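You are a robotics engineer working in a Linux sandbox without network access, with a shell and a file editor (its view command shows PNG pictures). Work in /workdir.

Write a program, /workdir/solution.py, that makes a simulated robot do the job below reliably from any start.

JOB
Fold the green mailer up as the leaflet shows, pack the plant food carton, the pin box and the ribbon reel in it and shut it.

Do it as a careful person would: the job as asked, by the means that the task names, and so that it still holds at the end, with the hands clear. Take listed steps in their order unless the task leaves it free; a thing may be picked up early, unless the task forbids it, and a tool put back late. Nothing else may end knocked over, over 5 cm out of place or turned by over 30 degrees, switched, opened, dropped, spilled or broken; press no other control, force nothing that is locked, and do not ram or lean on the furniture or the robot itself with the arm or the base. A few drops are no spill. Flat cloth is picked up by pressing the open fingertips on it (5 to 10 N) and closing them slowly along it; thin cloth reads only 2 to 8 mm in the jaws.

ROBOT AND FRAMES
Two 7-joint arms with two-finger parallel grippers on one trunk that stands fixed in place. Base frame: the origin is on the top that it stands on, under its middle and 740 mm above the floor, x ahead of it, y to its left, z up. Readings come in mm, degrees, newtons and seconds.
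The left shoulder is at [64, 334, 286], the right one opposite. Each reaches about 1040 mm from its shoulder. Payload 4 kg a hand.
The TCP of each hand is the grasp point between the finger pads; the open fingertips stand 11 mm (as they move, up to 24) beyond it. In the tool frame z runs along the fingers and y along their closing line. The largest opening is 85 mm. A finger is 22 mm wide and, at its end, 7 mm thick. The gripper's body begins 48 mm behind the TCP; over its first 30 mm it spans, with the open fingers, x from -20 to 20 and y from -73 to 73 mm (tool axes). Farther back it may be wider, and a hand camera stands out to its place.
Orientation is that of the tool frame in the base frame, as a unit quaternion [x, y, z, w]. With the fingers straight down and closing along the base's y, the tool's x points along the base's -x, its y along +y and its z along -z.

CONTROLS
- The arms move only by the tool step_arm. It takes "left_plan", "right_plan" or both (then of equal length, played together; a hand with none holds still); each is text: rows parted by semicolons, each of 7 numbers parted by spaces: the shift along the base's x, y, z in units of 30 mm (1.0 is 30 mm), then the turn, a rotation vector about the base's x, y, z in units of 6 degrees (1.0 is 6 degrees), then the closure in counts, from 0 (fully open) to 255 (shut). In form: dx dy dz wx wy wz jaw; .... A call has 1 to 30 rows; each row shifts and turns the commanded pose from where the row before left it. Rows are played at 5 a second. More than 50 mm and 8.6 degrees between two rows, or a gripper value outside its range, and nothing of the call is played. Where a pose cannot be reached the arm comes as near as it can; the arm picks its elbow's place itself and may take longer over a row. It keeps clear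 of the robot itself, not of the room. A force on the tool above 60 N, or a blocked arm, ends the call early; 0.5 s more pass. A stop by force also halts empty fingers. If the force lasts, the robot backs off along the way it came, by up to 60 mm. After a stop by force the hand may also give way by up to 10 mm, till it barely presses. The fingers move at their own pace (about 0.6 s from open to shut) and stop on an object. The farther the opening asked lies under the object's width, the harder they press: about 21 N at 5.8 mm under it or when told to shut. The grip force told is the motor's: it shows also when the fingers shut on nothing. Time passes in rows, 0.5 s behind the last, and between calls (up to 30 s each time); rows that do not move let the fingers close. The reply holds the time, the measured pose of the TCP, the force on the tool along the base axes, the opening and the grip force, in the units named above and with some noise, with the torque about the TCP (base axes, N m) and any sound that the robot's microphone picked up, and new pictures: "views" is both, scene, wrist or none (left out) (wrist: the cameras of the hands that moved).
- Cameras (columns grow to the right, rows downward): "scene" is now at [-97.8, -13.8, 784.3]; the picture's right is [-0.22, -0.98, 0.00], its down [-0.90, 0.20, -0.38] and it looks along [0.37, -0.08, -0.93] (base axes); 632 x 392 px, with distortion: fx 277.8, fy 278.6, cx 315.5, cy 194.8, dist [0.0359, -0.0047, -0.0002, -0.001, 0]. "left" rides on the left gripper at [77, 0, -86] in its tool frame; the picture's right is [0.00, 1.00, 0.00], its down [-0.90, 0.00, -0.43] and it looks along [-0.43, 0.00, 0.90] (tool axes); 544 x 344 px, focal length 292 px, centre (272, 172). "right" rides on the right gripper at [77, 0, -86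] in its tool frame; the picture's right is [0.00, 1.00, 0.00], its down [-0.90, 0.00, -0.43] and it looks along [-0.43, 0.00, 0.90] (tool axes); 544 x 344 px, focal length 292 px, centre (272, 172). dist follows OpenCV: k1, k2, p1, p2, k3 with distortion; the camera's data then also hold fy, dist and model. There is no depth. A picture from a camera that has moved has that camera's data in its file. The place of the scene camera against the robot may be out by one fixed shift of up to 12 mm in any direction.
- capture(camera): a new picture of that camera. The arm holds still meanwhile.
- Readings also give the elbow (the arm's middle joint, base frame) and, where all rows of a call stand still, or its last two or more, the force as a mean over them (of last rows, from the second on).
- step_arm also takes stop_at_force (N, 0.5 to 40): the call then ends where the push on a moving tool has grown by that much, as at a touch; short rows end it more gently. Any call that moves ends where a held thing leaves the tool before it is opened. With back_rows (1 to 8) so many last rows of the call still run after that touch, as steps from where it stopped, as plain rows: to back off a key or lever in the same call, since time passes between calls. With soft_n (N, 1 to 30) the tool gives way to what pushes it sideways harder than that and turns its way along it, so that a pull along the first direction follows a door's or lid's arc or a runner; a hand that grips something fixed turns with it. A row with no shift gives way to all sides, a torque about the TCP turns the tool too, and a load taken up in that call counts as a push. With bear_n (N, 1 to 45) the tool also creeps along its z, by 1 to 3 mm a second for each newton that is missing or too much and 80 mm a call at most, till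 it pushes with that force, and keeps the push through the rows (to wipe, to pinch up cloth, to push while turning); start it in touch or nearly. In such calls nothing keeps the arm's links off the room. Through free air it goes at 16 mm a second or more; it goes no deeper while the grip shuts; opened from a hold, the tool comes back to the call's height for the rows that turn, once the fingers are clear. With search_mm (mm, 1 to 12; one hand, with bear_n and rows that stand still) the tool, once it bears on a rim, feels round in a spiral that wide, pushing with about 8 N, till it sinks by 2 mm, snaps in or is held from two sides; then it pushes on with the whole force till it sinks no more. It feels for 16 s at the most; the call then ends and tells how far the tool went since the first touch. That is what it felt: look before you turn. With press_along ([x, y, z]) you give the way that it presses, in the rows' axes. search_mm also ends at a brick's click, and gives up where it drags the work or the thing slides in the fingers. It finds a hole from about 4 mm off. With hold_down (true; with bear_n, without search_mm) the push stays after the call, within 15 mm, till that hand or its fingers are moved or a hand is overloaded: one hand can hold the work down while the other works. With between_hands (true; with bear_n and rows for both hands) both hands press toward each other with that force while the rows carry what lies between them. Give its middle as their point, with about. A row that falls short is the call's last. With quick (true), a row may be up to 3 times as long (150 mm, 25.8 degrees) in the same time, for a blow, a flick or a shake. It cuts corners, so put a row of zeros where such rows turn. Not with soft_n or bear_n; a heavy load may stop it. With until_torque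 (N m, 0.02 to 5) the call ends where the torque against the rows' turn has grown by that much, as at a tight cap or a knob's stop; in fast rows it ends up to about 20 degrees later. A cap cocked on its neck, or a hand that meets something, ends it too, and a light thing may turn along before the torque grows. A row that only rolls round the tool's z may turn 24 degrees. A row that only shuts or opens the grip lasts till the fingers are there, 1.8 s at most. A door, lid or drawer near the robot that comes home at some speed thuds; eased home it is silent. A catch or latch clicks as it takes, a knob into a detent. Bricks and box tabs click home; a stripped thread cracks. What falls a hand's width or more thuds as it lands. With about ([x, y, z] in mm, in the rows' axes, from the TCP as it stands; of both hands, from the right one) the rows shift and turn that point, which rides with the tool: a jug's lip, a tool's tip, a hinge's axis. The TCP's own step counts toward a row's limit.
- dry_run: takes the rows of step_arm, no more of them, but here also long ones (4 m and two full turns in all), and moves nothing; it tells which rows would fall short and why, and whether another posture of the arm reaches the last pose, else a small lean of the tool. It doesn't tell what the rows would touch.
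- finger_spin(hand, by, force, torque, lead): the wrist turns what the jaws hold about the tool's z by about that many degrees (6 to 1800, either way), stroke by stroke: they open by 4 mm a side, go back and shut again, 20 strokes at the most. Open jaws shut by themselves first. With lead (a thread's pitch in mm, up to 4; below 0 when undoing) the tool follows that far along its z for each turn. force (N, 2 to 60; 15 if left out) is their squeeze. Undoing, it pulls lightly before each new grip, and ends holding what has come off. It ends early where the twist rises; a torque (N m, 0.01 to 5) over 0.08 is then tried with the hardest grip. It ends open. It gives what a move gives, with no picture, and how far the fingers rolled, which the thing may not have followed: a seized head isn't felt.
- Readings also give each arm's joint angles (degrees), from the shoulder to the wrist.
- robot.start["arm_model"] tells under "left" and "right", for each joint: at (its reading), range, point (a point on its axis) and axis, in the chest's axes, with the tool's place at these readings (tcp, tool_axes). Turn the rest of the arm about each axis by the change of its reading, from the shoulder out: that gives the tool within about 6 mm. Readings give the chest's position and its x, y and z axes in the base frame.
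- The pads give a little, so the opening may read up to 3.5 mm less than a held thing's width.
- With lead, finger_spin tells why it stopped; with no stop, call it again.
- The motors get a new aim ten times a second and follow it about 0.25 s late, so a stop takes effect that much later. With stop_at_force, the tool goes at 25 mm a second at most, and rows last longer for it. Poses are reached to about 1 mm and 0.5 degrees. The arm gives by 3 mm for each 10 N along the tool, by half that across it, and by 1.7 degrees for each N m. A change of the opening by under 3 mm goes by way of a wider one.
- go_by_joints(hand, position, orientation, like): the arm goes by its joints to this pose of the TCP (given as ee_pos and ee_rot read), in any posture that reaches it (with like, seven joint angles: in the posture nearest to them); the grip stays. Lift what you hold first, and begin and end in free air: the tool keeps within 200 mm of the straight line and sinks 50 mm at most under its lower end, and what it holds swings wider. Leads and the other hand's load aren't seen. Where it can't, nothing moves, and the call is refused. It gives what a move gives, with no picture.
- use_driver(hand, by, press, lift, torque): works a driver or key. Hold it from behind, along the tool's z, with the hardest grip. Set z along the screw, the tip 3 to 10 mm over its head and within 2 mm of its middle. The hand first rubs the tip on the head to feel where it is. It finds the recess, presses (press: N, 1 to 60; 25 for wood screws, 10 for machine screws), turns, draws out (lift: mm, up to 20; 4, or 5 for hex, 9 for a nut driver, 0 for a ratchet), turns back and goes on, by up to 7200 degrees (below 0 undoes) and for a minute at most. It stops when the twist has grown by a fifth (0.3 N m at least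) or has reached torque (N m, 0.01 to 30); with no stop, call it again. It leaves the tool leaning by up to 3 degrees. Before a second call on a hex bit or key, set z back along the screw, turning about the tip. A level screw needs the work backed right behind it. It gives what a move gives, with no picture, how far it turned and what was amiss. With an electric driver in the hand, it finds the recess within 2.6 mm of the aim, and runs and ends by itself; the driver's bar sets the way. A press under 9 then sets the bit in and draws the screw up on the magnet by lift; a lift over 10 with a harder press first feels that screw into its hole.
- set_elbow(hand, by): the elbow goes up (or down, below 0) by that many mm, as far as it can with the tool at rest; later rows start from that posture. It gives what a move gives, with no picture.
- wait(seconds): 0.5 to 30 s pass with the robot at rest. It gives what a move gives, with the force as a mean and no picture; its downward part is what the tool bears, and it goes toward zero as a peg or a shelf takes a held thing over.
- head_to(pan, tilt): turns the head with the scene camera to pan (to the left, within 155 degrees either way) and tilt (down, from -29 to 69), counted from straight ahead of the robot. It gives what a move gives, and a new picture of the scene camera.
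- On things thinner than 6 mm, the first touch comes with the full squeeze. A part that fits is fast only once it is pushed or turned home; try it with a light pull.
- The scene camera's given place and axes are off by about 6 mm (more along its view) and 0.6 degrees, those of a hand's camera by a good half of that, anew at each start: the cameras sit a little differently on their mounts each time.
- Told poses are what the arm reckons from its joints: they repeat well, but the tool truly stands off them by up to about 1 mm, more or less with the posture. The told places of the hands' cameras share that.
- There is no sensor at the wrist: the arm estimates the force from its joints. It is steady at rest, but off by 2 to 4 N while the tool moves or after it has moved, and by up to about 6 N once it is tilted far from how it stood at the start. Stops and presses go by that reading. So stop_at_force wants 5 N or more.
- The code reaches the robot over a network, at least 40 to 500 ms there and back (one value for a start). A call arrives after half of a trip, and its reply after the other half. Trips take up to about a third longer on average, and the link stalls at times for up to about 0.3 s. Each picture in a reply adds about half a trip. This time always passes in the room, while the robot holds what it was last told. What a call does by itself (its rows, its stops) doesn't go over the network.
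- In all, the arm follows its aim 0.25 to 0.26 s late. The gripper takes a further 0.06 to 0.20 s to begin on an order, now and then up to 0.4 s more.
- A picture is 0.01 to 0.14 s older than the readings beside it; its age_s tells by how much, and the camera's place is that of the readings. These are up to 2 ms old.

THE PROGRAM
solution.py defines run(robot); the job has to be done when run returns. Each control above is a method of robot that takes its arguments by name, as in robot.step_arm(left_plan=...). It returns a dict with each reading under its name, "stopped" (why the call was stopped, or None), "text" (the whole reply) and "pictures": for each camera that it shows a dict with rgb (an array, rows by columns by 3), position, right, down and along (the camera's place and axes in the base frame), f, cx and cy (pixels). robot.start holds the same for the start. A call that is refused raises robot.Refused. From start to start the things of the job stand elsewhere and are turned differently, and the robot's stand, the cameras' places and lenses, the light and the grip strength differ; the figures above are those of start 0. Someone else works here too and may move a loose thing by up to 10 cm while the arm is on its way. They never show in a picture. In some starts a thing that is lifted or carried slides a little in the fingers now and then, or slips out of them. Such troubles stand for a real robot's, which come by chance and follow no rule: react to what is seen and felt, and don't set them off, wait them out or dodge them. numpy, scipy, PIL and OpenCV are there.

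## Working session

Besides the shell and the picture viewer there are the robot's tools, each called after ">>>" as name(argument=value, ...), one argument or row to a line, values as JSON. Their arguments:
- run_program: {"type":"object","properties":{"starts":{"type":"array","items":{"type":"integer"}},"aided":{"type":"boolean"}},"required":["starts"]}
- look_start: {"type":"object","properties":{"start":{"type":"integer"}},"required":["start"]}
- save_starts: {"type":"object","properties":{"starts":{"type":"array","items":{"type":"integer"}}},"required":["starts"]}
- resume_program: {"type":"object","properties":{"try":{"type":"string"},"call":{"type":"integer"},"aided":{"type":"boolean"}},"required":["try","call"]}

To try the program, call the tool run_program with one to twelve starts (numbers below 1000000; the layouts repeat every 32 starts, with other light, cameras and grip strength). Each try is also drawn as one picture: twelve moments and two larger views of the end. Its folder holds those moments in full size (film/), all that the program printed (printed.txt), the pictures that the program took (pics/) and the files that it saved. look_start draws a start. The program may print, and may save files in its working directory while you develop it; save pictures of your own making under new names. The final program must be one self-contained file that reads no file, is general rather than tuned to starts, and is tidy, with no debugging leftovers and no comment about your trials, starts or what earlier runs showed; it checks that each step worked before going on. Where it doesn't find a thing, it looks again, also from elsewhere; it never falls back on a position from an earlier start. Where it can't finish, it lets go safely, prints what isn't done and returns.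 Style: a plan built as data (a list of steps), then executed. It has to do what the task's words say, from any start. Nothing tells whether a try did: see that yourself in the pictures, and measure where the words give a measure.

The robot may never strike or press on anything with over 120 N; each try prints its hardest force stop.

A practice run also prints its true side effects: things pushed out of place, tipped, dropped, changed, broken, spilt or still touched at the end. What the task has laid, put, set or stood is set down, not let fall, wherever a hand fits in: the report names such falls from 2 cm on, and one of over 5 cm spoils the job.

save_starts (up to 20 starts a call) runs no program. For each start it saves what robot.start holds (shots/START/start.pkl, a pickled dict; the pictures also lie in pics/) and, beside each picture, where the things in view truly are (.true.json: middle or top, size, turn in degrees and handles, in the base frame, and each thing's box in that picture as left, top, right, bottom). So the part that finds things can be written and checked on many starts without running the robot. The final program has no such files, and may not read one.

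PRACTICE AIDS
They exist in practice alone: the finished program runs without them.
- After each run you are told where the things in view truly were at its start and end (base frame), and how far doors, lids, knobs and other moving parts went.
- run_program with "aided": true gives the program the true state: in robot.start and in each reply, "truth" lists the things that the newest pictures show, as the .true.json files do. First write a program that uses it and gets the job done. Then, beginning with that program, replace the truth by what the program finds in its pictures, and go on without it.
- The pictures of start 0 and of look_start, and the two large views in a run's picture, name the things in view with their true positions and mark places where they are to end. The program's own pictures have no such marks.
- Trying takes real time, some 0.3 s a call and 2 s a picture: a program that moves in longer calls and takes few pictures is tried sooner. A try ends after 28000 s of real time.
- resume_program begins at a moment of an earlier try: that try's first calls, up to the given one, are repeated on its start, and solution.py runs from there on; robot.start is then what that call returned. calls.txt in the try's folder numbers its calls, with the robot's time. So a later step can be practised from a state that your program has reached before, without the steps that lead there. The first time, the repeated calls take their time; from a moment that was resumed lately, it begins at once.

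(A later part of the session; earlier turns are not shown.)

```bash
cd /workdir && cat my/src/g_job.py
```

```text
# ---------------------------------------------------------------- holds and work places

Hold = namedtuple("Hold", "ways force least_grip")

HOLDS = {(name, s): hold for s in HAND for name, hold in {
    "floor corner": Hold(holding_down(66 * s, 32, 3 if s > 0 else 8, 60), 36, 0),
    "floor": Hold(holding_down(23 * s, 0, 12, 50), 42, 0),
    "back ear": Hold(taking_back_ear(s), 0, 1),
    "raised ear": Hold(taking_raised_ear(s), 30, 1),
    "wall": Hold(taking_side_wall(s, -5), 0, 5),
    "wall's end": Hold(taking_side_wall(s, -25), 0, 5),
    "wall's top": Hold(leaning_on_side_wall(s), 22, 0)}.items()}

SIDE_WALL = {s: [part(s, name) for name in ("outer wall", "wall top", "inner wall")] for s in HAND}
SIDE_SHAPES = [(0, 0, 10), (0, 0, 30), (25, 0, 40), (50, 0, 40), (50, 42, 41), (52, 40, 65), (90, 88, 92)]
LOCKED_SIDE = {"front ear": 90, "back ear": 90, "outer wall": 89.7, "wall top": 87, "inner wall": 92}
EARS_IN = {"front wall": 86, **{name: 90 for name in PANELS if "ear" in name}}
ONE_SIDE_IN = {**EARS_IN, "back wall": 84, **dict.fromkeys(SIDE_WALL[1], 90)}
OPEN_BOX = {**ONE_SIDE_IN, **dict.fromkeys(SIDE_WALL[-1], 90)}


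def creasing(s):
    wall, ear, front = inner_wall_flap(s), back_ear_flap(s), front_wall_flap(s)
    strokes = [feeling_edge(wall), feeling_edge(ear), HOLDS["floor corner", s].ways]
    if s < 0:
        strokes += [feeling_edge(front), *bending_over(front, front_wall_flap(s, 72, 15), 153, 1)]
    return joined(strokes, sweeping_front_ear(s), bending_over(ear, back_ear_flap(s, 68, 8), 162, 1))


# A work place: where it is best, the shapes that the mailer takes there, and what the hands
# do there. The lid can only rise in the gap between the mast and an arm's pedestal.
Station = namedtuple("Station", "nominal shapes work")

STATIONS = {
    "middle": Station(vec(210, 0, 90), [{}], {s: creasing(s) for s in HAND}),
    "gap": Station(vec(308, -139, 90), [{**EARS_IN, "back wall": angle} for angle in (0, 8, 25, 45)],
                   {1: joined(raising_back_wall(1), raising_side(1), rolling_side_in(1)),
                    -1: HOLDS["floor", -1].ways + HOLDS["raised ear", -1].ways}),
    "packing": Station(vec(240, 32, 90), [ONE_SIDE_IN],
                       {1: joined(sweeping_wing(1), bending_tuck(1), shutting_lid(1)),
                        -1: joined(raising_side(-1), rolling_side_in(-1), sweeping_wing(-1))})}

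LEANS = (0, 10, -12, 20, -25, 30, 38)
Grasp = namedtuple("Grasp", "cost side lean bearing put")


# ---------------------------------------------------------------- basic skills

class Worker:
    """Knows where things are, and can look, travel, hold, pick and put."""

    def __init__(self, robot):
        self.rig = Rig(robot)
        self.mounts = {camera: np.zeros(6) for camera in ("scene", *HAND.values())}
        self.room = None
        self.mailer = Mailer()
        self.folding = None  # the creases that are being worked on, and the angles that they may have
        self.lying = {}     # good: its place on the bench
        self.holds = {}     # side: the name of its hold and the mailer's place as it took it
        self.loads = {}     # side: waypoints that put the good in that hand back
        self.refused = []   # (good, side, lean) of the grasps that the arm could not make

    # ---- looking

    def as_views(self, pictures):
        arms = np.vstack([self.rig.body(side) for side in HAND])
        return [View(camera, pictures[camera], mount, arms)
                for camera, mount in self.mounts.items() if camera in pictures]

    def views(self, *cameras):
        return self.as_views({camera: self.rig.call("capture", camera=camera)["pictures"][camera]
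                              for camera in cameras or self.mounts})

    def outlooks(self):
        """Views of the whole bench, from one place of the head and the hands after another."""
        for n, pan in enumerate((0, 35, -35)):
            self.go_aside(*HAND, skip=n)
            scene = self.as_views(self.rig.call("head_to", pan=pan, tilt=69)["pictures"])
            if pan:
                self.rig.call("head_to", pan=0, tilt=69)
            yield scene + self.views(*HAND.values())

    def locate_mailer(self, views):
        """Fit the mailer to the views; if it is not where it was, search for it round about."""
        here, elsewhere = deepcopy(self.mailer), deepcopy(self.mailer)
        fits = [(fit_mailer(here, views), here)]
        if fits[0][0] < 0.72:
            place, elsewhere.place = elsewhere.place, np.zeros(3)
            yaws = place[2] + np.arange(-40, 41, 4)
            elsewhere.place = search_colour(views, GREEN, elsewhere.surface(), place, 150, yaws)
            fits.append((fit_mailer(elsewhere, views, (22, 14, 10, 7, 5, 4, 3, 3)), elsewhere))
        share, best = max(fits, key=lambda fit: fit[0])
        if share < 0.5:
            raise Trouble("the mailer does not look as it should")
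        self.mailer = best

    def work_on(self, creases, options=range(-16, 125, 7)):
        self.folding = creases, list(options)

    def look(self, outlook=watching):
        """Look at the mailer from close by, with the hands that are free."""
        self.travel({side: outlook(side).at(self.mailer.place) for side in HAND if side not in self.holds})
        return self.read_mailer(self.views())

    def read_mailer(self, views):
        for _ in range(2):
            place = self.mailer.place
            if self.folding:
                choose_angles(self.mailer, views, *self.folding)
            self.locate_mailer(views)
            if Route.length(self.mailer.place - place) < 1.5:
                break
        return views

    def measure(self, crease):
        self.look()
        return self.mailer[crease]

    def find(self, goods):
        """Find where these goods lie on the bench."""
        missing = list(goods)
        for views in self.outlooks():
            places = {good: find_good(good, views, vec(200, 0), 800) for good in missing}
            self.lying.update({good: place for good, place in places.items() if place is not None})
            missing = [good for good in missing if places[good] is None]
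            if not missing:
                return
        raise Trouble(f"the {missing[0].name} is nowhere to be seen")

    # ---- moving

    def space(self, side, box=None, but=None, other_arm=None):
        things = [to_base(place, good.top()) for good, place in self.lying.items() if good != but]
        card = (box or self.mailer).surface()
        return Space(self.room, side, things + [card[card[:, 2] > 8]], other_arm)

    def travel(self, goals, pace=1.4):
        """Take the hands through free air to goals = {side: waypoint}: together if there is room
        for that, else in turn, if need be with one of them standing aside first."""
        goals = {side: goal for side, goal in goals.items() if goal.distance(self.rig.aim[side]) > 6}
        orders = list(itertools.permutations(goals.items()))
        if len(goals) == 2:
            paths = {side: self.space(side).flight(self.rig.aim[side], goal, self.rig.roll(side))[1]
                     for side, goal in goals.items()}
            if not self.rig.crowding(paths, pace):
                return self.fly(paths, pace)
            orders += [((second[0], self.aside(second[0])), first, second) for first, second in orders]
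        for path in min(map(self.flights, orders), key=lambda plan: plan[0])[1]:
            self.fly(path, pace)

    def fly(self, paths, pace):
        self.rig.move(paths, pace)
        for side in paths:
            self.rig.trim(side)
            self.rig.take_posture(side, Space(self.room, side).posture(self.rig.aim[side]))

    def flights(self, legs):
        """The cost and the paths of some legs = (side, goal) that are flown one after the other."""
        at = {side: (self.rig.aim[side], self.rig.roll(side), self.rig.body(side)) for side in HAND}
        total, paths = 0.0, []
        for side, goal in legs:
            cost, path = self.space(side, other_arm=at[-side][2]).flight(at[side][0], goal, at[side][1])
            at[side] = goal, 0.0, Arm(side, [goal]).balls()[0]
            total += cost + len(path)
            paths.append({side: path})
        return total, paths

    def aside(self, side, skip=0):
        ways = standing_aside(side)[skip:]
        return ways[Space(self.room, side).cost(ways).argmin()]

    def go_aside(self, *sides, skip=0):
        self.travel({side: self.aside(side, skip) for side in sides})

    def arm_aside(self, side):
        return Arm(side, [self.aside(side)]).balls()[0]

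    def follow(self, side, strokes):
        for stroke in strokes:
            self.rig.move({side: [way.at(self.mailer.place) for way in stroke]})

    def play(self, side, strokes):
        self.travel({side: strokes[0][0].at(self.mailer.place)})
        self.follow(side, strokes)

    # ---- holding the mailer

    def take_hold(self, name, side):
        hold = HOLDS[name, side]
        above, near, *rest = (way.at(self.mailer.place) for way in hold.ways)
        self.travel({side: above})
        if not self.rig.move({side: [near]}, touch=20):
            raise Trouble(f"the fingers landed on the card above the {name}")
        self.rig.move({side: rest})
        self.holds[side] = name, self.mailer.place
        if hold.least_grip and self.rig.reading(side, "gripper_force") < 9:
            self.rig.move({side: [rest[-1].but(width=hold.least_grip + 10), rest[-1].but()]})
        if self.rig.reading(side, "grip_width") < hold.least_grip:
            self.let_go(side)
            raise Trouble(f"the fingers missed the {name}")

    def let_go(self, side):
        name, place = self.holds.pop(side)
        self.rig.move({side: [way.but(rows=2).at(place) for way in HOLDS[name, side].ways[-2::-1]]})

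    def keep_hold(self, wanted):
        """Hold the mailer as wanted = (name, side) says, or not at all."""
        for side, (name, place) in list(self.holds.items()):
            tip = HOLDS[name, side].ways[-1].tip
            if (name, side) != wanted or norm(to_base(place, tip) - to_base(self.mailer.place, tip)) > 12:
                self.let_go(side)
                self.look()
        if wanted:
            if not self.holds:
                self.take_hold(*wanted)
            if HOLDS[wanted].force:
                self.rig.press(wanted[1], HOLDS[wanted].force)

    # ---- picking and putting

    def best_grasp(self, good, place, put, box=None):
        """The easiest way to take a good; put(side, lean) gives the cost and the waypoints of putting it down."""
        options, spaces = [], {side: self.space(side, box, good, self.arm_aside(-side)) for side in HAND}
        for side, lean in itertools.product(HAND, LEANS):
            cost, ways = put(side, lean)
            cost += sum(20 / (1 + abs(lean - other) / 8) for *which, other in self.refused if which == [good, side])
            for heading in place[2] + np.arange(0, 360, 30 if good.is_round else 180):
                reach = reaching_for(gripping(good, lean).at(vec(*place[:2], heading)))
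                effort = abs(lean) / 50 + norm(reach[-1].tip - SHOULDER[side]) / 500
                options.append(Grasp(cost + spaces[side].cost(reach).max() + effort, side, lean, heading, ways))
        carried = []
        for grasp in sorted(options, key=lambda grasp: grasp.cost)[:5]:
            lifted = gripping(good, grasp.lean).at(vec(*place[:2], grasp.bearing)).shifted(z=25)
            amiss = spaces[grasp.side].flight(lifted, grasp.put[0])[0]
            carried.append(grasp._replace(cost=grasp.cost + amiss / 4))
            if amiss < 2:
                break
        return min(carried, key=lambda grasp: grasp.cost)

    def pick(self, good, choose):
        """Take a good from the bench; choose(good) gives the grasp for where it lies. Gives that grasp."""
        glares = False
        for _ in range(6):
            place, grasp = self.lying[good], choose(good)
            grip = self.close_in(good, grasp, glares)
            if grip:
                self.close_on(good, grasp.side, grip)
                return grasp
            if good not in self.lying:
                self.find([good])
                glares = not good.has_moved(place, self.lying[good], 9)
        raise Trouble(f"the hand could not get at the {good.name}")

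    def close_in(self, good, grasp, glares):
        """Bring the open hand down to a good, looking at it from above and again from close by.
        Gives the grip, or None if the good has gone elsewhere or the arm cannot make this grasp."""
        side, place, hold = grasp.side, self.lying[good], gripping(good, grasp.lean)
        grip = hold.at(vec(*place[:2], grasp.bearing))
        self.go_aside(-side)
        if not self.can_carry(side, grip, grasp.put):
            self.refused.append((good, side, grasp.lean))
            return None
        self.travel({side: reaching_for(grip)[0]})
        if not self.is_still_there(good, side, 20, glares):
            return None
        grip = hold.at(vec(*self.lying[good][:2], grasp.bearing + good.turn_between(place, self.lying[good])))
        above, *lower, _ = reaching_for(grip)
        self.rig.move({side: lower})
        if not self.is_still_there(good, side, 7, glares):
            self.rig.move({side: [above]})
            return None
        return grip

    def is_still_there(self, good, side, leeway, glares=False):
        """Look at a good with one hand's camera and note where it lies. If it does not show, its place
        is forgotten, unless it glares: then it was seen there from afar though not from close by."""
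        place = self.lying[good]
        seen = find_good(good, self.views(HAND[side]), place, 140)
        if seen is None:
            if not glares:
                del self.lying[good]
            return glares
        self.lying[good] = seen
        return not good.has_moved(place, seen, leeway)

    def can_carry(self, side, grip, put):
        """Whether the robot itself finds the whole way to a grip and on to setting down within reach."""
        space, reach = self.space(side, other_arm=self.rig.body(-side)), reaching_for(grip)
        there = space.flight(self.rig.aim[side], reach[0], self.rig.roll(side))[1]
        onward = space.flight(grip.shifted(z=25), put[0])[1]
        return self.rig.can_reach(side, [there, reach, onward, put])

    def close_on(self, good, side, grip):
        down = reaching_for(grip)[-1]
        if not self.rig.move({side: [down]}, touch=9) and self.rig.aim[side].tip[2] > down.tip[2] + 4:
            raise Trouble(f"a finger landed on the {good.name}")
        around = grip.but(width=good.width + 3, squeeze=False, rows=2)
        self.rig.move({side: [around, grip.but(rows=2), grip.shifted(z=25, rows=2)]})
        self.loads[side] = [grip.shifted(z=z) for z in (60, 25, 12, -1)]
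        del self.lying[good]
        self.check_load(good, side)

    def check_load(self, good, side):
        if abs(self.rig.reading(side, "grip_width") - good.width) > 8:
< truncated lines 305-441 >
..., self.lying[good], box).cost > 4:
                self.park(good)
        return min(map(self.room_round, GOODS)) > 20 - 7 * self.attempt

    def room_round(self, good):
        """How far a good lies from where the work is done."""
        return on_plan(self.busy, to_base(self.lying[good], good.rim()[0])).min()

    def park(self, good):
        grasp = self.transfer(good, self.parking_grasp)
        self.rig.move({grasp.side: reaching_for(grasp.put[-1])[:1]})
        self.lying[good] = place_under(grasp.put[-1], gripping(good, grasp.lean))
        if not self.is_still_there(good, grasp.side, 25):
            self.find([good])

    def parking_grasp(self, good):
        """A grasp that takes a good to the nearest free spot from which it is easy to pack."""
        place, radius = self.lying[good], good.length / 2 + 6
        box = Mailer(self.stations["packing"], OPEN_BOX)
        crowded = (shortfall(self.busy, radius + 35) + shortfall(self.room.clear, radius + 50)
                   + 3 * shortfall(self.room.within, radius + 12)
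                   + sum(shortfall(norm(GROUND[..., :2] - other_place[:2]), radius + other.length / 2 + 40)
                         for other, other_place in self.lying.items() if other != good))
        reach = np.min([norm((GROUND - shoulder)[..., :2]) for shoulder in SHOULDER.values()], axis=0)
        trouble = (crowded + 0.1 * (shortfall(reach, 275) + shortfall(520, reach)) + shortfall(GROUND[..., 0], 60)
                   + norm(GROUND[..., :2] - place[:2]) / 60)[::3, ::3]
        options = []
        for cell in np.argsort(trouble, axis=None)[:12]:
            spot = GROUND[::3, ::3].reshape(-1, 3)[cell]
            grasp = self.best_grasp(good, place, partial(self.way_to_park, good, spot))
            later = self.packing_grasp(good, place_under(grasp.put[-1], gripping(good, grasp.lean)), box)
            options.append(grasp._replace(cost=grasp.cost + later.cost + trouble.flat[cell]))
            if max(grasp.cost, later.cost) < 4:
                break
        return min(options, key=lambda grasp: grasp.cost)

    def way_to_park(self, good, spot, side, lean):
        grips = [gripping(good, lean).at(vec(*spot[:2], heading)) for heading in range(0, 360, 20)]
        space = self.space(side, None, good, self.arm_aside(-side))
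        costs = space.cost(joined(map(reaching_for, grips))).reshape(len(grips), -1).max(axis=1)
        costs -= [0.2 * grip.axes[:, 0] @ unit(spot - SHOULDER[side]) for grip in grips]
        return costs.min(), [grips[costs.argmin()].shifted(z=z) for z in (32, 16, 12, -1)]

    def slide_blank(self):
        """Drag the flat blank with two fingertips till it lies before the robot, lid toward it."""
        goal = self.stations["middle"]
        self.locate_mailer(self.views("scene"))
        for strokes in range(14):
            if Route.length(Route.centred(self.mailer.place) - Route.centred(goal)) < 10 + strokes / 2:
                return self.study_blank()
            spaces = {side: self.space(side) for side in HAND}
            options = []
            for stop in self.route.stops(self.mailer.place)[::2]:
                amiss, paths = drag_stroke(spaces, self.mailer.place, stop)
                options.append((amiss + 3 * len(options), paths))
                if amiss < 4:
                    break
            self.drag(min(options, key=lambda option: option[0])[1])
            views = self.views("scene")
            self.mailer.place = search_colour(views, GREEN, BLANK.face_point, self.mailer.place, 260,
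                                              self.mailer.place[2] + np.arange(-72, 73, 4))
            self.locate_mailer(views)
        return False

    def drag(self, paths):
        rows = 1 + int(max(norm(ways[1].tip - ways[0].tip) for ways in paths.values()) / 4.5)
        self.travel({side: ways[0].shifted(z=45) for side, ways in paths.items()})
        self.rig.move({side: [ways[0].shifted(z=12), ways[0].shifted(z=-4, rows=3)]
                       + [way.shifted(z=-4, rows=rows) for way in ways[1:]]
                       + [ways[-1].shifted(z=-4), ways[-1].shifted(z=60)] for side, ways in paths.items()})

    def study_blank(self):
        """See the blank with the hands turned two ways, which tells how the cameras sit on them."""
        self.station = "middle"
        self.mailer.place[2] %= 360
        views = []
        for roll in (70, 0):
            self.travel({side: watching(side, roll).at(self.mailer.place) for side in HAND})
            views += self.views()
        return fit_mailer(self.mailer, views, calibrate=True) > 0.7

    # ---- folding

    def lift(self, side, flap, push, top=62):
        self.play(side, [feeling_edge(flap)])
        tip = self.rig.measured(side).seen_from(self.mailer.place).tip
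        felt = (tip - flap.hinge) @ flap.out - extent(flap.axes, flap.out)
        radius = np.clip(felt, flap.length - 3, flap.length + 3) - push - self.attempt
        self.follow(side, [lifting_edge(flap, radius, top)])

    def bend(self, side, crease, flap, push, strokes):
        self.work_on([crease])
        if self.mailer[crease] < 20:
            self.lift(side, flap, push)
            self.follow(side, strokes)
        else:
            self.play(side, [[strokes[0][0].shifted(z=40)]] + strokes)
        return self.measure(crease)

    def fold_front_wall(self, side):
        for s in HAND:
            self.mailer.expect(part(s, "front ear"), -6, 10)
        flap = front_wall_flap(side)
        return self.bend(side, "front wall", flap, 8, bending_over(flap, front_wall_flap(side, 72, 15), 153, 7)) > 76

    def fold_front_ear(self, side):
        self.work_on(["front wall", part(side, "front ear")], itertools.product(range(58, 95, 9), range(-10, 115, 12)))
        self.play(side, sweeping_front_ear(side))
        return self.measure(part(side, "front ear")) > 72

    def right_front_wall(self, side):
        self.work_on(["front wall"], range(55, 125, 7))
        self.play(side, righting_front_wall(side, 2.5 * self.attempt))
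        return self.measure("front wall") > 84 - self.attempt

    def crease_inner_wall(self, side):
        self.work_on([part(side, "inner wall")])
        self.lift(side, inner_wall_flap(side), 4, 70)
        top = self.rig.aim[side].seen_from(self.mailer.place)
        self.follow(side, [[top.shifted(6 * side, 0, 10), top.shifted(10 * side, 0, 40)]])
        return self.measure(part(side, "inner wall")) > 19

    def fold_back_ear(self, side):
        flap = back_ear_flap(side)
        strokes = bending_over(flap, back_ear_flap(side, 68, 8), 162, 3)
        return self.bend(side, part(side, "back ear"), flap, 4, strokes) > 78

    def carry(self, name, side, station):
        """Take the mailer by an ear or a wall and slide it to a work place."""
        self.station, goal = station, self.stations[station]
        self.go_aside(-side)
        self.take_hold(name, side)
        grip = self.rig.aim[side].seen_from(self.mailer.place)
        try:
            self.rig.move({side: [grip.at(place) for place in np.linspace(self.mailer.place, goal, 5)[1:]]}, 0.6)
        finally:
            self.mailer.place = place_under(self.rig.aim[side], grip)
            self.holds[side] = name, self.mailer.place
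            self.let_go(side)
        self.look()
        return Route.length(self.mailer.place - goal) < 9 + 2 * self.attempt

    def raise_back_wall(self, side):
        """One hand pushes the wall up and keeps it there till the other has taken its far ear."""
        self.work_on(["back wall"], (0, 15, 30, 45, 84))
        self.play(side, raising_back_wall(side, max(self.mailer["back wall"], 0) if self.attempt else 0))
        self.mailer.expect("lid", 0, 4)
        self.read_mailer(self.views())
        self.work_on(["back wall"], range(0, 100, 7))
        if self.mailer["back wall"] < 60:
            raise Trouble("the back wall did not come up")
        del self.holds[-side]
        self.follow(-side, leaving_floor(-side))
        self.take_hold("raised ear", -side)
        pusher = self.rig.aim[side].seen_from(self.mailer.place)
        self.follow(side, [[pusher.shifted(0, -8, 30), pusher.shifted(100 * side, -30, 70)]])
        self.rig.press(-side, HOLDS["raised ear", -side].force)
        return self.measure("back wall") > 76

    def fold_side(self, side):
        """Roll the side wall in over the ears; its two tabs click into the floor."""
        outer, _, inner = creases = SIDE_WALL[side]
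        if self.mailer[outer] < 12 and self.mailer[inner] < 19 and not self.crease_inner_wall(side):
            return False
        if self.mailer[outer] < 80:
            self.work_on(creases, SIDE_SHAPES)
            raising = raising_side if self.mailer[outer] < 40 else raising_sprung_side
            self.play(side, raising(side) + rolling_side_in(side))
            self.rig.pinch_lightly(side, 11.2, 10)      # squeezed harder, the layers cannot slide
            self.follow(side, pushing_side_home(side, self.rig.aim[side].width))
            self.look()
        if self.mailer[outer] < 80 or not self.seat_sides(side) or self.rig.clicks < 2:
            return False
        for name, angle in LOCKED_SIDE.items():
            self.mailer.expect(part(side, name), angle, 0.5)
        return True

    def seat_sides(self, *sides):
        """Press on the top of rolled side walls, which pushes their tabs right home."""
        for side in sides:
            self.work_on(SIDE_WALL[side], SIDE_SHAPES)
            down, up = seating_side(side)
            self.play(side, [down])
            self.rig.press(side, 31)
            self.follow(side, [up])
            self.look()
        return all(self.mailer[SIDE_WALL[side][0]] >= 80 for side in sides)

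    # ---- packing

    def packing_grasp(self, good, place=None, box=None):
        def way_in(side, lean):
            path = [way.at(box.place) for way in lowering_in(good, lean)]
            x, y, _ = to_local(box.place, vec(*place[:2], 0))
            over_the_lid, clears_the_rim = side * x < 100 and y > 60, 0 <= lean <= 20 + good.level / 1.8
            return spaces[side].cost(path).max() + 12 * over_the_lid if clears_the_rim else np.inf, path

        box, place = box or self.mailer, self.lying[good] if place is None else place
        spaces = {side: Space(self.room, side, (), self.arm_aside(-side)) for side in HAND}
        return self.best_grasp(good, place, way_in, box)

    def pack(self, good):
        """Lay a good on the stack in the middle of the box."""
        if good not in self.lying:
            if self.is_packed(good):
                return True
            self.find([good])
        if self.packing_grasp(good).cost > 10:
            self.park(good)
        self.transfer(good, self.packing_grasp)
        return self.is_packed(good)

    def is_packed(self, good):
        views = self.look()
        inside = np.mgrid[-70:71:5, -42:43:4, 0:1].reshape(3, -1).T + UP * (good.level + good.HEIGHT)
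        shows = [view.label_at(to_base(self.mailer.place, inside)) == good.colour for view in views[1:]]
        return np.any(shows, axis=0).mean() * 140 * 84 > 0.3 * good.length * good.width

    # ---- shutting

    def lid_point(self, distance):
        """Where the lid stands (mailer's frame) at this distance from its hinge."""
        rotations, shifts = self.mailer.frames()
        lid = INDEX["lid"]
        return to_local(self.mailer.place, rotations[lid] @ (BLANK.hinges[lid] + vec(0, distance, 0)) + shifts[lid])

    def fold_wing(self, side):
        wing = part(side, "wing")
        self.work_on([wing])
        self.play(side, sweeping_wing(side, self.lid_point(52)[1], self.mailer[wing] < 30))
        return self.measure(wing) > 88 - 2 * self.attempt

    def fold_tuck(self, side):
        self.work_on(["lid", "tuck"], itertools.product(range(-12, 13, 6), range(0, 80, 10)))
        lean = self.mailer["back wall"] + self.mailer["lid"] - 90
        self.play(side, bending_tuck(side, self.lid_point(0)[1], lean))
        return self.measure("tuck") > 28

    def shut_lid(self, side):
        shut = 180 - self.mailer["back wall"]
        self.work_on(["lid", "tuck"], [(shut - ajar, 86) for ajar in (0, *range(16, 100, 7))]
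                     + [(shut, tuck_outside) for tuck_outside in range(30, 70, 12)])
        if self.mailer["lid"] < 70:
            self.play(side, shutting_lid(side))
        self.play(side, pressing_lid(side))
        self.let_go(-side)
        self.look(lambda s: watching(s) if s == side else watching_from_aside(s))
        return self.mailer["lid"] > shut - 10 and self.mailer["tuck"] > 75

    def stand_clear(self):
        if self.room:
            self.go_aside(*(side for side in HAND if side not in self.loads))
        return True


Step = namedtuple("Step", "title hold action arguments", defaults=((),))

PLAN = [
    Step("look the bench over", None, Job.survey),
    Step("make room on the bench", None, Job.clear_bench),
    Step("slide the blank to the middle", None, Job.slide_blank),
    Step("fold the front wall up", ("floor corner", 1), Job.fold_front_wall, [-1]),
    Step("fold the first front ear in", ("floor corner", 1), Job.fold_front_ear, [-1]),
    Step("crease the first inner wall", ("floor corner", 1), Job.crease_inner_wall, [-1]),
    Step("fold the first back ear in", ("floor corner", 1), Job.fold_back_ear, [-1]),
    Step("fold the second front ear in", ("floor corner", -1), Job.fold_front_ear, [1]),
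    Step("set the front wall upright", ("floor corner", -1), Job.right_front_wall, [1]),
    Step("crease the second inner wall", ("floor corner", -1), Job.crease_inner_wall, [1]),
    Step("fold the second back ear in", ("floor corner", -1), Job.fold_back_ear, [1]),
    Step("slide the lid out from under the mast", None, Job.carry, ["back ear", 1, "gap"]),
    Step("fold the back wall up", ("floor", -1), Job.raise_back_wall, [1]),
    Step("roll the first side wall in", ("raised ear", -1), Job.fold_side, [1]),
    Step("slide the box to the middle", None, Job.carry, ["wall", 1, "packing"]),
    Step("roll the second side wall in", ("wall", 1), Job.fold_side, [-1]),
    *(Step(f"pack the {good.name}", None, Job.pack, [good]) for good in GOODS),
    Step("fold the first wing in", ("wall's end", 1), Job.fold_wing, [-1]),
    Step("fold the second wing in", ("wall's end", -1), Job.fold_wing, [1]),
    Step("press the side walls home", None, Job.seat_sides, [1, -1]),
    Step("fold the tuck flap", ("wall's top", -1), Job.fold_tuck, [1]),
    Step("shut the lid", ("wall's top", -1), Job.shut_lid, [1]),
    Step("take the hands away", None, Job.stand_clear),
]


def run(robot):
    job = Job(robot)
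    for n, step in enumerate(PLAN):
        if not job.accomplish(step):
            job.give_up()
            print("Not done:", "; ".join(step.title for step in PLAN[n:]))
            return
    print("The mailer is folded, packed and shut.")
```

```bash
cd /workdir && sed -n 303,443p my/src/g_job.py
```

```text
    def check_load(self, good, side):
        if abs(self.rig.reading(side, "grip_width") - good.width) > 8:
            raise Trouble(f"the {good.name} is not in the fingers")

    def put(self, side, ways):
        """Set the load down along these waypoints, and go back along them."""
        if not self.rig.move({side: ways[2:]}, touch=22) and self.rig.aim[side].tip[2] > ways[-1].tip[2] + 12:
            raise Trouble("something is in the way of setting down")
        self.release(side, ways)

    def release(self, side, ways):
        width = min(float(self.rig.reading(side, "grip_width")) + 8, 85)
        self.rig.aim[side] = opened(self.rig.aim[side], width)
        del self.loads[side]
        self.rig.move({side: [self.rig.aim[side].but(rows=4)] + [opened(way, width) for way in ways[-2::-1]]}, 0.7)

    def transfer(self, good, choose):
        grasp = self.pick(good, choose)
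        self.travel({grasp.side: grasp.put[0]}, 0.9)
        self.rig.move({grasp.side: grasp.put[1:2]}, 0.7)
        self.check_load(good, grasp.side)
        self.put(grasp.side, grasp.put)
        return grasp

    def recover(self):
        """After a mishap: draw back the hands that hold nothing, and put back what is carried."""
        self.rig.call("wait", seconds=0.5)
        for side in HAND:
            width = float(self.rig.reading(side, "grip_width"))
            if width < 10:
                self.loads.pop(side, None)
            if side not in self.loads and side not in self.holds:
                self.rig.aim[side] = aim = opened(self.rig.aim[side], min(width + 10, 85))
                with suppress(Trouble):
                    self.rig.move({side: [aim.backed(3, rows=3), aim.backed(3 + shortfall(aim.tip[2], 140))]}, 0.5)
        for side in list(self.loads):
            self.put_back(side)

    def put_back(self, side):
        """Set a load down where it came from, or failing that, straight below the hand."""
        aim, ways = self.rig.aim[side], self.loads[side]
        try:
            self.rig.move({side: [aim.shifted(z=shortfall(aim.tip[2], 110))]}, 0.7)
            self.travel({side: ways[0]}, 0.9)
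        except Trouble:
            aim = self.rig.aim[side]
            ways = [aim, aim.shifted(z=-aim.tip[2])]
        self.rig.move({side: ways[1:]}, touch=12)
        self.release(side, ways)


# ---------------------------------------------------------------- the steps

class Job(Worker):
    """Each step does its work, looks at the outcome and gives whether it is good."""

    TRIES = 4

    def __init__(self, robot):
        super().__init__(robot)
        self.stations = {}      # name: place
        self.station = None     # the name of the one at which the mailer should be
        self.route = None
        self.busy = None        # a plan of how far each spot lies from where the work is done
        self.attempt = 0

    def accomplish(self, step):
        self.rig.clicks, self.folding, troubled = 0, None, False
        for self.attempt in range(self.TRIES):
            try:
                if troubled:
                    self.recover()
                    if self.station:
                        self.look()
                    troubled = False
                if self.station:
                    self.bring_back()
                self.keep_hold(step.hold)
                if step.action(self, *step.arguments):
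                    self.mailer.doubt = np.minimum(self.mailer.doubt, 1.5)
                    return True
            except Trouble as trouble:
                print(f"{step.title}: {trouble}")
                troubled = True
        return False

    def bring_back(self):
        """Return a mailer that has strayed from its work place, if it has something to take it by."""
        mailer = self.mailer
        if Route.length(mailer.place - self.stations[self.station]) < 35:
            return
        for name, is_there in (("wall", mailer[SIDE_WALL[1][-1]] > 80 and mailer["lid"] < 20),
                               ("back ear", mailer[part(1, "back ear")] > 75 and mailer["back wall"] < 15)):
            if is_there:
                self.keep_hold(None)
                self.carry(name, 1, self.station)

    def give_up(self):
        letting_go = [partial(self.let_go, side) for side in self.holds]
        for action in (self.recover, self.recover, *letting_go, self.stand_clear):
            with suppress(Trouble):
                action()

    # ---- getting ready

    def survey(self):
        first = self.as_views(self.rig.call("head_to", pan=0, tilt=69)["pictures"])
        self.room = Room(first, self.sight_blank(first))
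        for views in self.outlooks():
            self.mailer = Mailer(self.sight_blank(views))
            if fit_mailer(self.mailer, views, (30, 22, 14, 10, 7, 5, 4, 3, 3), calibrate=True) > 0.7:
                self.room = Room(views + first, self.mailer.place)
                self.lay_out_work()
                return True
        return False

    @staticmethod
    def sight_blank(views):
        return search_colour(views, GREEN, BLANK.face_point, vec(200, 0), 600, range(0, 360, 5))

    def lay_out_work(self):
        for name, station in STATIONS.items():
            card = np.vstack([Mailer(folds=folds).surface() for folds in station.shapes])
            self.stations[name] = best_place(self.room, station.nominal, card, station.work)
        self.route = Route(self.room, self.stations["middle"])
        spots = [Mailer(place).surface() for place in self.route.onward_from(self.mailer.place)]
        last = self.stations["middle"]
        for station, place in zip(STATIONS.values(), self.stations.values()):
            spots += [Mailer(between, station.shapes[0]).surface() for between in np.linspace(last, place, 8)]
            spots += [way.at(place).tip for ways in station.work.values() for way in ways if way.tip[2] < 40]
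            last = place
        self.busy = cKDTree(np.vstack(spots)[:, :2]).query(GROUND[..., :2], distance_upper_bound=200)[0]

    def clear_bench(self):
        """Put aside the goods that lie in the way, or that could not be reached once the box stands."""
        self.find(GOODS)
        box = Mailer(self.stations["packing"], OPEN_BOX)
        for good in sorted(GOODS, key=lambda good: -on_plan(self.busy, self.lying[good])):
            if self.room_round(good) < 30 or self.packing_grasp(good, self.lying[good], box).cost > 4:
                self.park(good)
        return min(map(self.room_round, GOODS)) > 20 - 7 * self.attempt
```

```bash
cd /workdir && cat my/x4.py; cat my/build.py; ls runs/056_start3201 runs/056_start3201/film; sed -n 380,440p runs/056_start3201/calls.txt | cut -c1-150
```

```text
_accomplish = Job.accomplish
def first_fix(job, step):
    if not D.get("fixed"):
        D["fixed"] = True; D["T"] = {}; job.rig.aim = {s: job.rig.measured(s) for s in HAND}
        for m in job.mounts.values(): m[:] = 0
        job.views(); t = true_mailer()
        for n, x in D["T"].items():
            if "now" in x: job.mailer.expect(my_name(n), x["now"], 0.5)
        job.mailer.place = t.place.copy()
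        log({short(my_name(n)): x["now"] for n, x in D["T"].items() if "now" in x})
    return _accomplish(job, step)
Job.accomplish = first_fix
_changes = changes
def changes(reply):
    o = _changes(reply); T = {short(my_name(n)): x["now"] for n, x in D["T"].items() if "now" in x}
    return " ".join(f"{k}={T.get(k)}" for k in ("FW", "BW", "L", "T")) + "".join(" " + w for w in o.split() if w.startswith("@gre"))
"""build.py final | dev|truth [LAST|+n] [run:step ...] [x=file]"""
import sys,glob,pickle,zlib,base64
src=''.join(open(f).read() for f in sorted(glob.glob('/workdir/my/src/*.py')))
if sys.argv[1] in('dev','truth'):
    last=sys.argv[2] if len(sys.argv)>2 else '99'; res={}; extra=''
    for a in sys.argv[3:]:
        if a.startswith('x='): extra+=open('/workdir/'+a[2:]).read(); continue
        r,k=a.split(':'); d=pickle.load(open(f'/workdir/runs/{r}/state.pkl','rb')); s=pickle.loads(d['states'][int(k)])
        t=[float(l.split()[1]) for l in open(f'/workdir/runs/{r}/calls.txt') if l.split()[0]==str(s['n'])][0]
        res[t]=base64.b85encode(zlib.compress(pickle.dumps((int(k),s,d['common'])))).decode(); print('resume',r,'at call',s['n'],'t',t)
    src+=f'\nTRUTH={sys.argv[1]=="truth"}\nLAST={last!r}\nRES={res!r}\n'+open('/workdir/my/dev.py').read()+extra
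open('/workdir/solution.py','w').write(src); print(len(src.splitlines()),'lines')
runs/056_start3201:
calls.txt
film
film.png
pics
printed.txt
solution.py

runs/056_start3201/film:
00_0s.png
01_62s.png
02_119s.png
03_236s.png
04_342s.png
05_403s.png
06_461s.png
07_565s.png
08_619s.png
09_698s.png
10_777s.png
11_831s.png
380 634.8 s step_arm
381 636.3 s step_arm
382 636.4 s capture
383 636.7 s capture
384 637.0 s capture
385 639.2 s step_arm
386 640.8 s go_by_joints
387 642.6 s go_by_joints
388 644.4 s step_arm
389 645.9 s step_arm
390 647.5 s step_arm
391 648.7 s step_arm
392 652.3 s step_arm
393 653.6 s go_by_joints
394 655.6 s step_arm
395 660.9 s step_arm
396 664.4 s step_arm
397 667.9 s step_arm
398 668.1 s capture
399 668.3 s capture
400 668.5 s capture
401 672.3 s step_arm
402 674.4 s step_arm
403 675.9 s step_arm
404 677.4 s step_arm
405 679.4 s step_arm
406 680.5 s step_arm
407 682.3 s step_arm
408 683.6 s step_arm
409 684.5 s step_arm
410 686.0 s step_arm
411 690.5 s step_arm
412 691.6 s step_arm
413 693.0 s step_arm
414 696.1 s step_arm
415 697.9 s go_by_joints
416 698.1 s capture
417 698.3 s capture
418 698.6 s capture
419 700.9 s step_arm
420 702.8 s step_arm
421 704.4 s step_arm
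422 706.0 s step_arm
423 707.0 s step_arm
424 710.1 s step_arm
425 711.6 s go_by_joints
426 713.7 s step_arm
427 715.2 s step_arm
428 716.7 s step_arm
429 718.2 s step_arm
430 719.3 s step_arm
431 721.1 s step_arm
432 722.4 s step_arm
433 723.3 s step_arm
434 725.2 s step_arm
435 729.7 s step_arm
436 730.8 s step_arm
437 732.2 s step_arm
438 735.3 s step_arm
439 737.2 s go_by_joints
440 737.4 s capture
```

```bash
cd /workdir && ls runs | tail -8; for d in runs/057_*; do echo $d; cut -c1-200 $d/log.txt | head -70; done; cat runs/058*/printed.txt | head -40
```

```text
056_start3212
056_start3213
056_start3216
056_start3218
056_start3219
056_start3220
057_start3201
058_start3201
runs/057_start3201
== 22 fold the tuck flap (call 356, cpu 1)
357 see FW=None BW=None L=-1.4 T=-0.0
358 see FW=None BW=None L=-1.4 T=-0.0
359 see FW=None BW=None L=-1.4 T=-0.0
{'LW': 93.9, 'RW': 93.9, 'LWT': 87.4, 'RWT': 85.5, 'T': -0.0, 'LFE': 89.5, 'RFE': 89.5, 'LOW': 89.6, 'ROW': 89.6, 'RIW': 93.9, 'LIW': 92.0, 'L': -1.4}
360 t640 fix/keep_hold/take_hold/travel/fly | r (-126,0,91) F(0,0,0) w80 > FW=86.3 BW=83.7 L=-1.4 T=-0.0  
361 t642 fix/keep_hold/take_hold/travel/fly | r J (0,0,0) q(3,25,-21,140,-54,26,31) like(5,-18,-53,30) > FW=86.3 BW=83.7 L=-1.4 T=-0.0  
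362 t643 fix/keep_hold/take_hold/travel/fly | r J (0,0,0) q(19,23,-1,140,-62,33,40) like(20,0,-63,41) > FW=86.3 BW=83.7 L=-1.4 T=-0.0  
363 t645 code/first_fix/keep_hold/take_hold | r (-126,0,61) F(0,0,1) w80 > FW=86.3 BW=83.7 L=-1.4 T=-0.0  
364 t647 code/first_fix/keep_hold/take_hold | r (-126,-1,53) F(-2,1,12) w83 > FW=86.3 BW=83.7 L=-1.4 T=-0.0  
365 t648 run_code/first_fix/keep_hold/press | r (-127,-1,51) F(-3,1,18) w85 > FW=86.3 BW=83.7 L=-1.4 T=-0.0  
366 t649 run_code/first_fix/keep_hold/press | r (-126,-1,51) F(-4,2,20) w85 > FW=86.3 BW=83.7 L=-1.4 T=-0.0  
367 t653 ode/first_fix/fold_tuck/travel/fly | l (25,70,270) F(0,-1,-1) w60 | (r F(-4,1,20)) > FW=86.3 BW=83.7 L=-1.4 T=-0.0  
368 t654 ode/first_fix/fold_tuck/travel/fly | l J (0,-1,0) q(56,0,-12,110,0,70,22) like(68,0,0,22) | (r F(-4,1,20)) > FW=86.3 BW=83.7 L=-1.4 T=-0.0  
369 t657 main/_run_code/first_fix/fold_tuck | l (25,70,216) F(-2,0,-4) w3 | (r F(-3,0,20)) > FW=86.3 BW=83.7 L=2.6 T=2.9  
370 t662 main/_run_code/first_fix/fold_tuck | l (25,75,193) F(2,-2,4) w3 | (r F(-1,0,20)) > FW=86.3 BW=83.6 L=-14.2 T=76.9  
371 t667 main/_run_code/first_fix/fold_tuck | l (25,16,251) F(1,3,0) w30 | (r F(-1,0,19)) > FW=86.3 BW=83.6 L=1.5 T=39.7  
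372 t670 /fold_tuck/measure/look/travel/fly | l (135,-45,215) F(-1,0,0) w85 | (r F(-1,0,20)) > FW=86.3 BW=83.7 L=1.5 T=39.7  
373 see FW=86.3 BW=83.7 L=1.5 T=39.7
374 see FW=86.3 BW=83.7 L=1.5 T=39.7
375 see FW=86.3 BW=83.7 L=1.5 T=39.7
  FIT 0.74 (242,29,90) err[1.1, -2.6, -0.0] T=46/40 LBE=90/0
  FIT 0.73 (242,29,90) err[1.1, -2.6, 0.0] T=49/40 LBE=90/0
== 23 shut the lid (call 375, cpu 3)
376 t675 code/first_fix/shut_lid/travel/fly | l (10,30,265) F(-2,-1,0) w0 | (r F(0,0,20)) > FW=86.3 BW=83.7 L=1.5 T=39.7  
377 t678 _main/_run_code/first_fix/shut_lid | l (11,100,172) F(-3,0,-1) w0 | (r F(0,0,20)) > FW=86.3 BW=83.7 L=1.5 T=39.7  
378 t679 _main/_run_code/first_fix/shut_lid | l (10,45,169) F(-1,3,2) w20 | (r F(0,0,20)) > FW=86.3 BW=88.8 L=20.5 T=39.8  
379 t680 _main/_run_code/first_fix/shut_lid | l (10,-39,137) F(-1,3,0) w55 | (r F(0,0,19)) > FW=86.3 BW=88.8 L=50.5 T=42.7 @gre=242,33,2,89,0  
380 t682 _main/_run_code/first_fix/shut_lid | l (10,-23,111) F(1,-4,3) w54 | (r F(0,0,19)) > FW=86.3 BW=88.8 L=53.9 T=101.7  
381 t683 _main/_run_code/first_fix/shut_lid | l (10,-28,95) F(1,-3,4) w53 | (r F(0,0,18)) > FW=86.3 BW=88.8 L=64.4 T=102.5  
382 t686 _main/_run_code/first_fix/shut_lid | l (9,-25,82) F(1,0,11) w55 | (r F(-2,0,18)) > FW=86.1 BW=88.8 L=79.3 T=96.1  
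383 t688 _main/_run_code/first_fix/shut_lid | l (10,-25,72) F(-1,2,-1) w54 > FW=86.1 BW=88.8 L=92.7 T=86.1 stopped in row 3 (left hand): the held thing left the tool; the commanded pose is now the mea
384 t688 code/first_fix/shut_lid/after_stop | l (10,-25,72) F(0,2,2) w53 | r (-124,-1,50) F(-2,0,22) w85 > FW=86.1 BW=88.8 L=92.7 T=86.1  
385 t689 _main/_run_code/first_fix/shut_lid | l (10,-24,101) F(-1,2,0) w52 | (r F(-2,0,22)) > FW=86.1 BW=88.8 L=92.7 T=86.1  
386 t691 code/first_fix/shut_lid/travel/fly | l (10,-40,100) F(-2,2,0) w0 | (r F(-2,0,22)) > FW=86.1 BW=88.8 L=92.7 T=86.1  
387 t695 _main/_run_code/first_fix/shut_lid | l (10,-40,71) F(-2,1,4) w0 | (r F(-2,0,22)) > FW=86.1 BW=88.8 L=93.4 T=85.4  
388 t696 _main/_run_code/first_fix/shut_lid | l (10,-40,130) F(0,1,-1) w0 | (r F(-2,0,22)) > FW=86.1 BW=88.8 L=93.5 T=85.4  
389 t698 run_code/first_fix/shut_lid/let_go | r (-125,0,90) F(-2,-1,-1) w81 > FW=86.1 BW=88.8 L=93.5 T=85.4 @gre=242,31,2,89,0  
390 t701 first_fix/shut_lid/look/travel/fly | l (135,-45,215) F(-1,2,-2) w85 | r (-187,-23,159) F(0,0,1) w81 > FW=86.1 BW=88.8 L=93.5 T=85.4  
391 t703 first_fix/shut_lid/look/travel/fly | l J (0,0,0) q(33,6,1,117,-4,62,-30) like(32,0,-4,-30) > FW=86.1 BW=88.8 L=93.5 T=85.4  
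392 see FW=86.1 BW=88.8 L=93.5 T=85.4
393 see FW=86.1 BW=88.8 L=93.5 T=85.4
394 see FW=86.1 BW=86.5 L=93.5 T=85.4
  FIT 0.71 (243,28,89) err[0.9, -2.7, -0.0] L=97/94 RWT=85/90 RIW=94/90
  FIT 0.70 (243,28,89) err[0.9, -2.7, -0.0] L=97/94 RWT=85/90 RIW=94/90
  FIT 0.72 (243,28,89) err[0.6, -2.6, 0.0] L=88/94 RWT=85/90 RIW=94/90
  FIT 0.63 (243,28,89) err[0.7, -2.7, -0.0] L=84/94 RWT=85/90 RIW=94/90
END 24 394 {'scene': [0.0, 0.0, 0.0, 0.0, 0.0, 0.0], 'left': [0.0, 0.0, 0.0, 0.0, 0.0, 0.0], 'right': [0.0, 0.0, 0.0, 0.0, 0.0, 0.0]}
```

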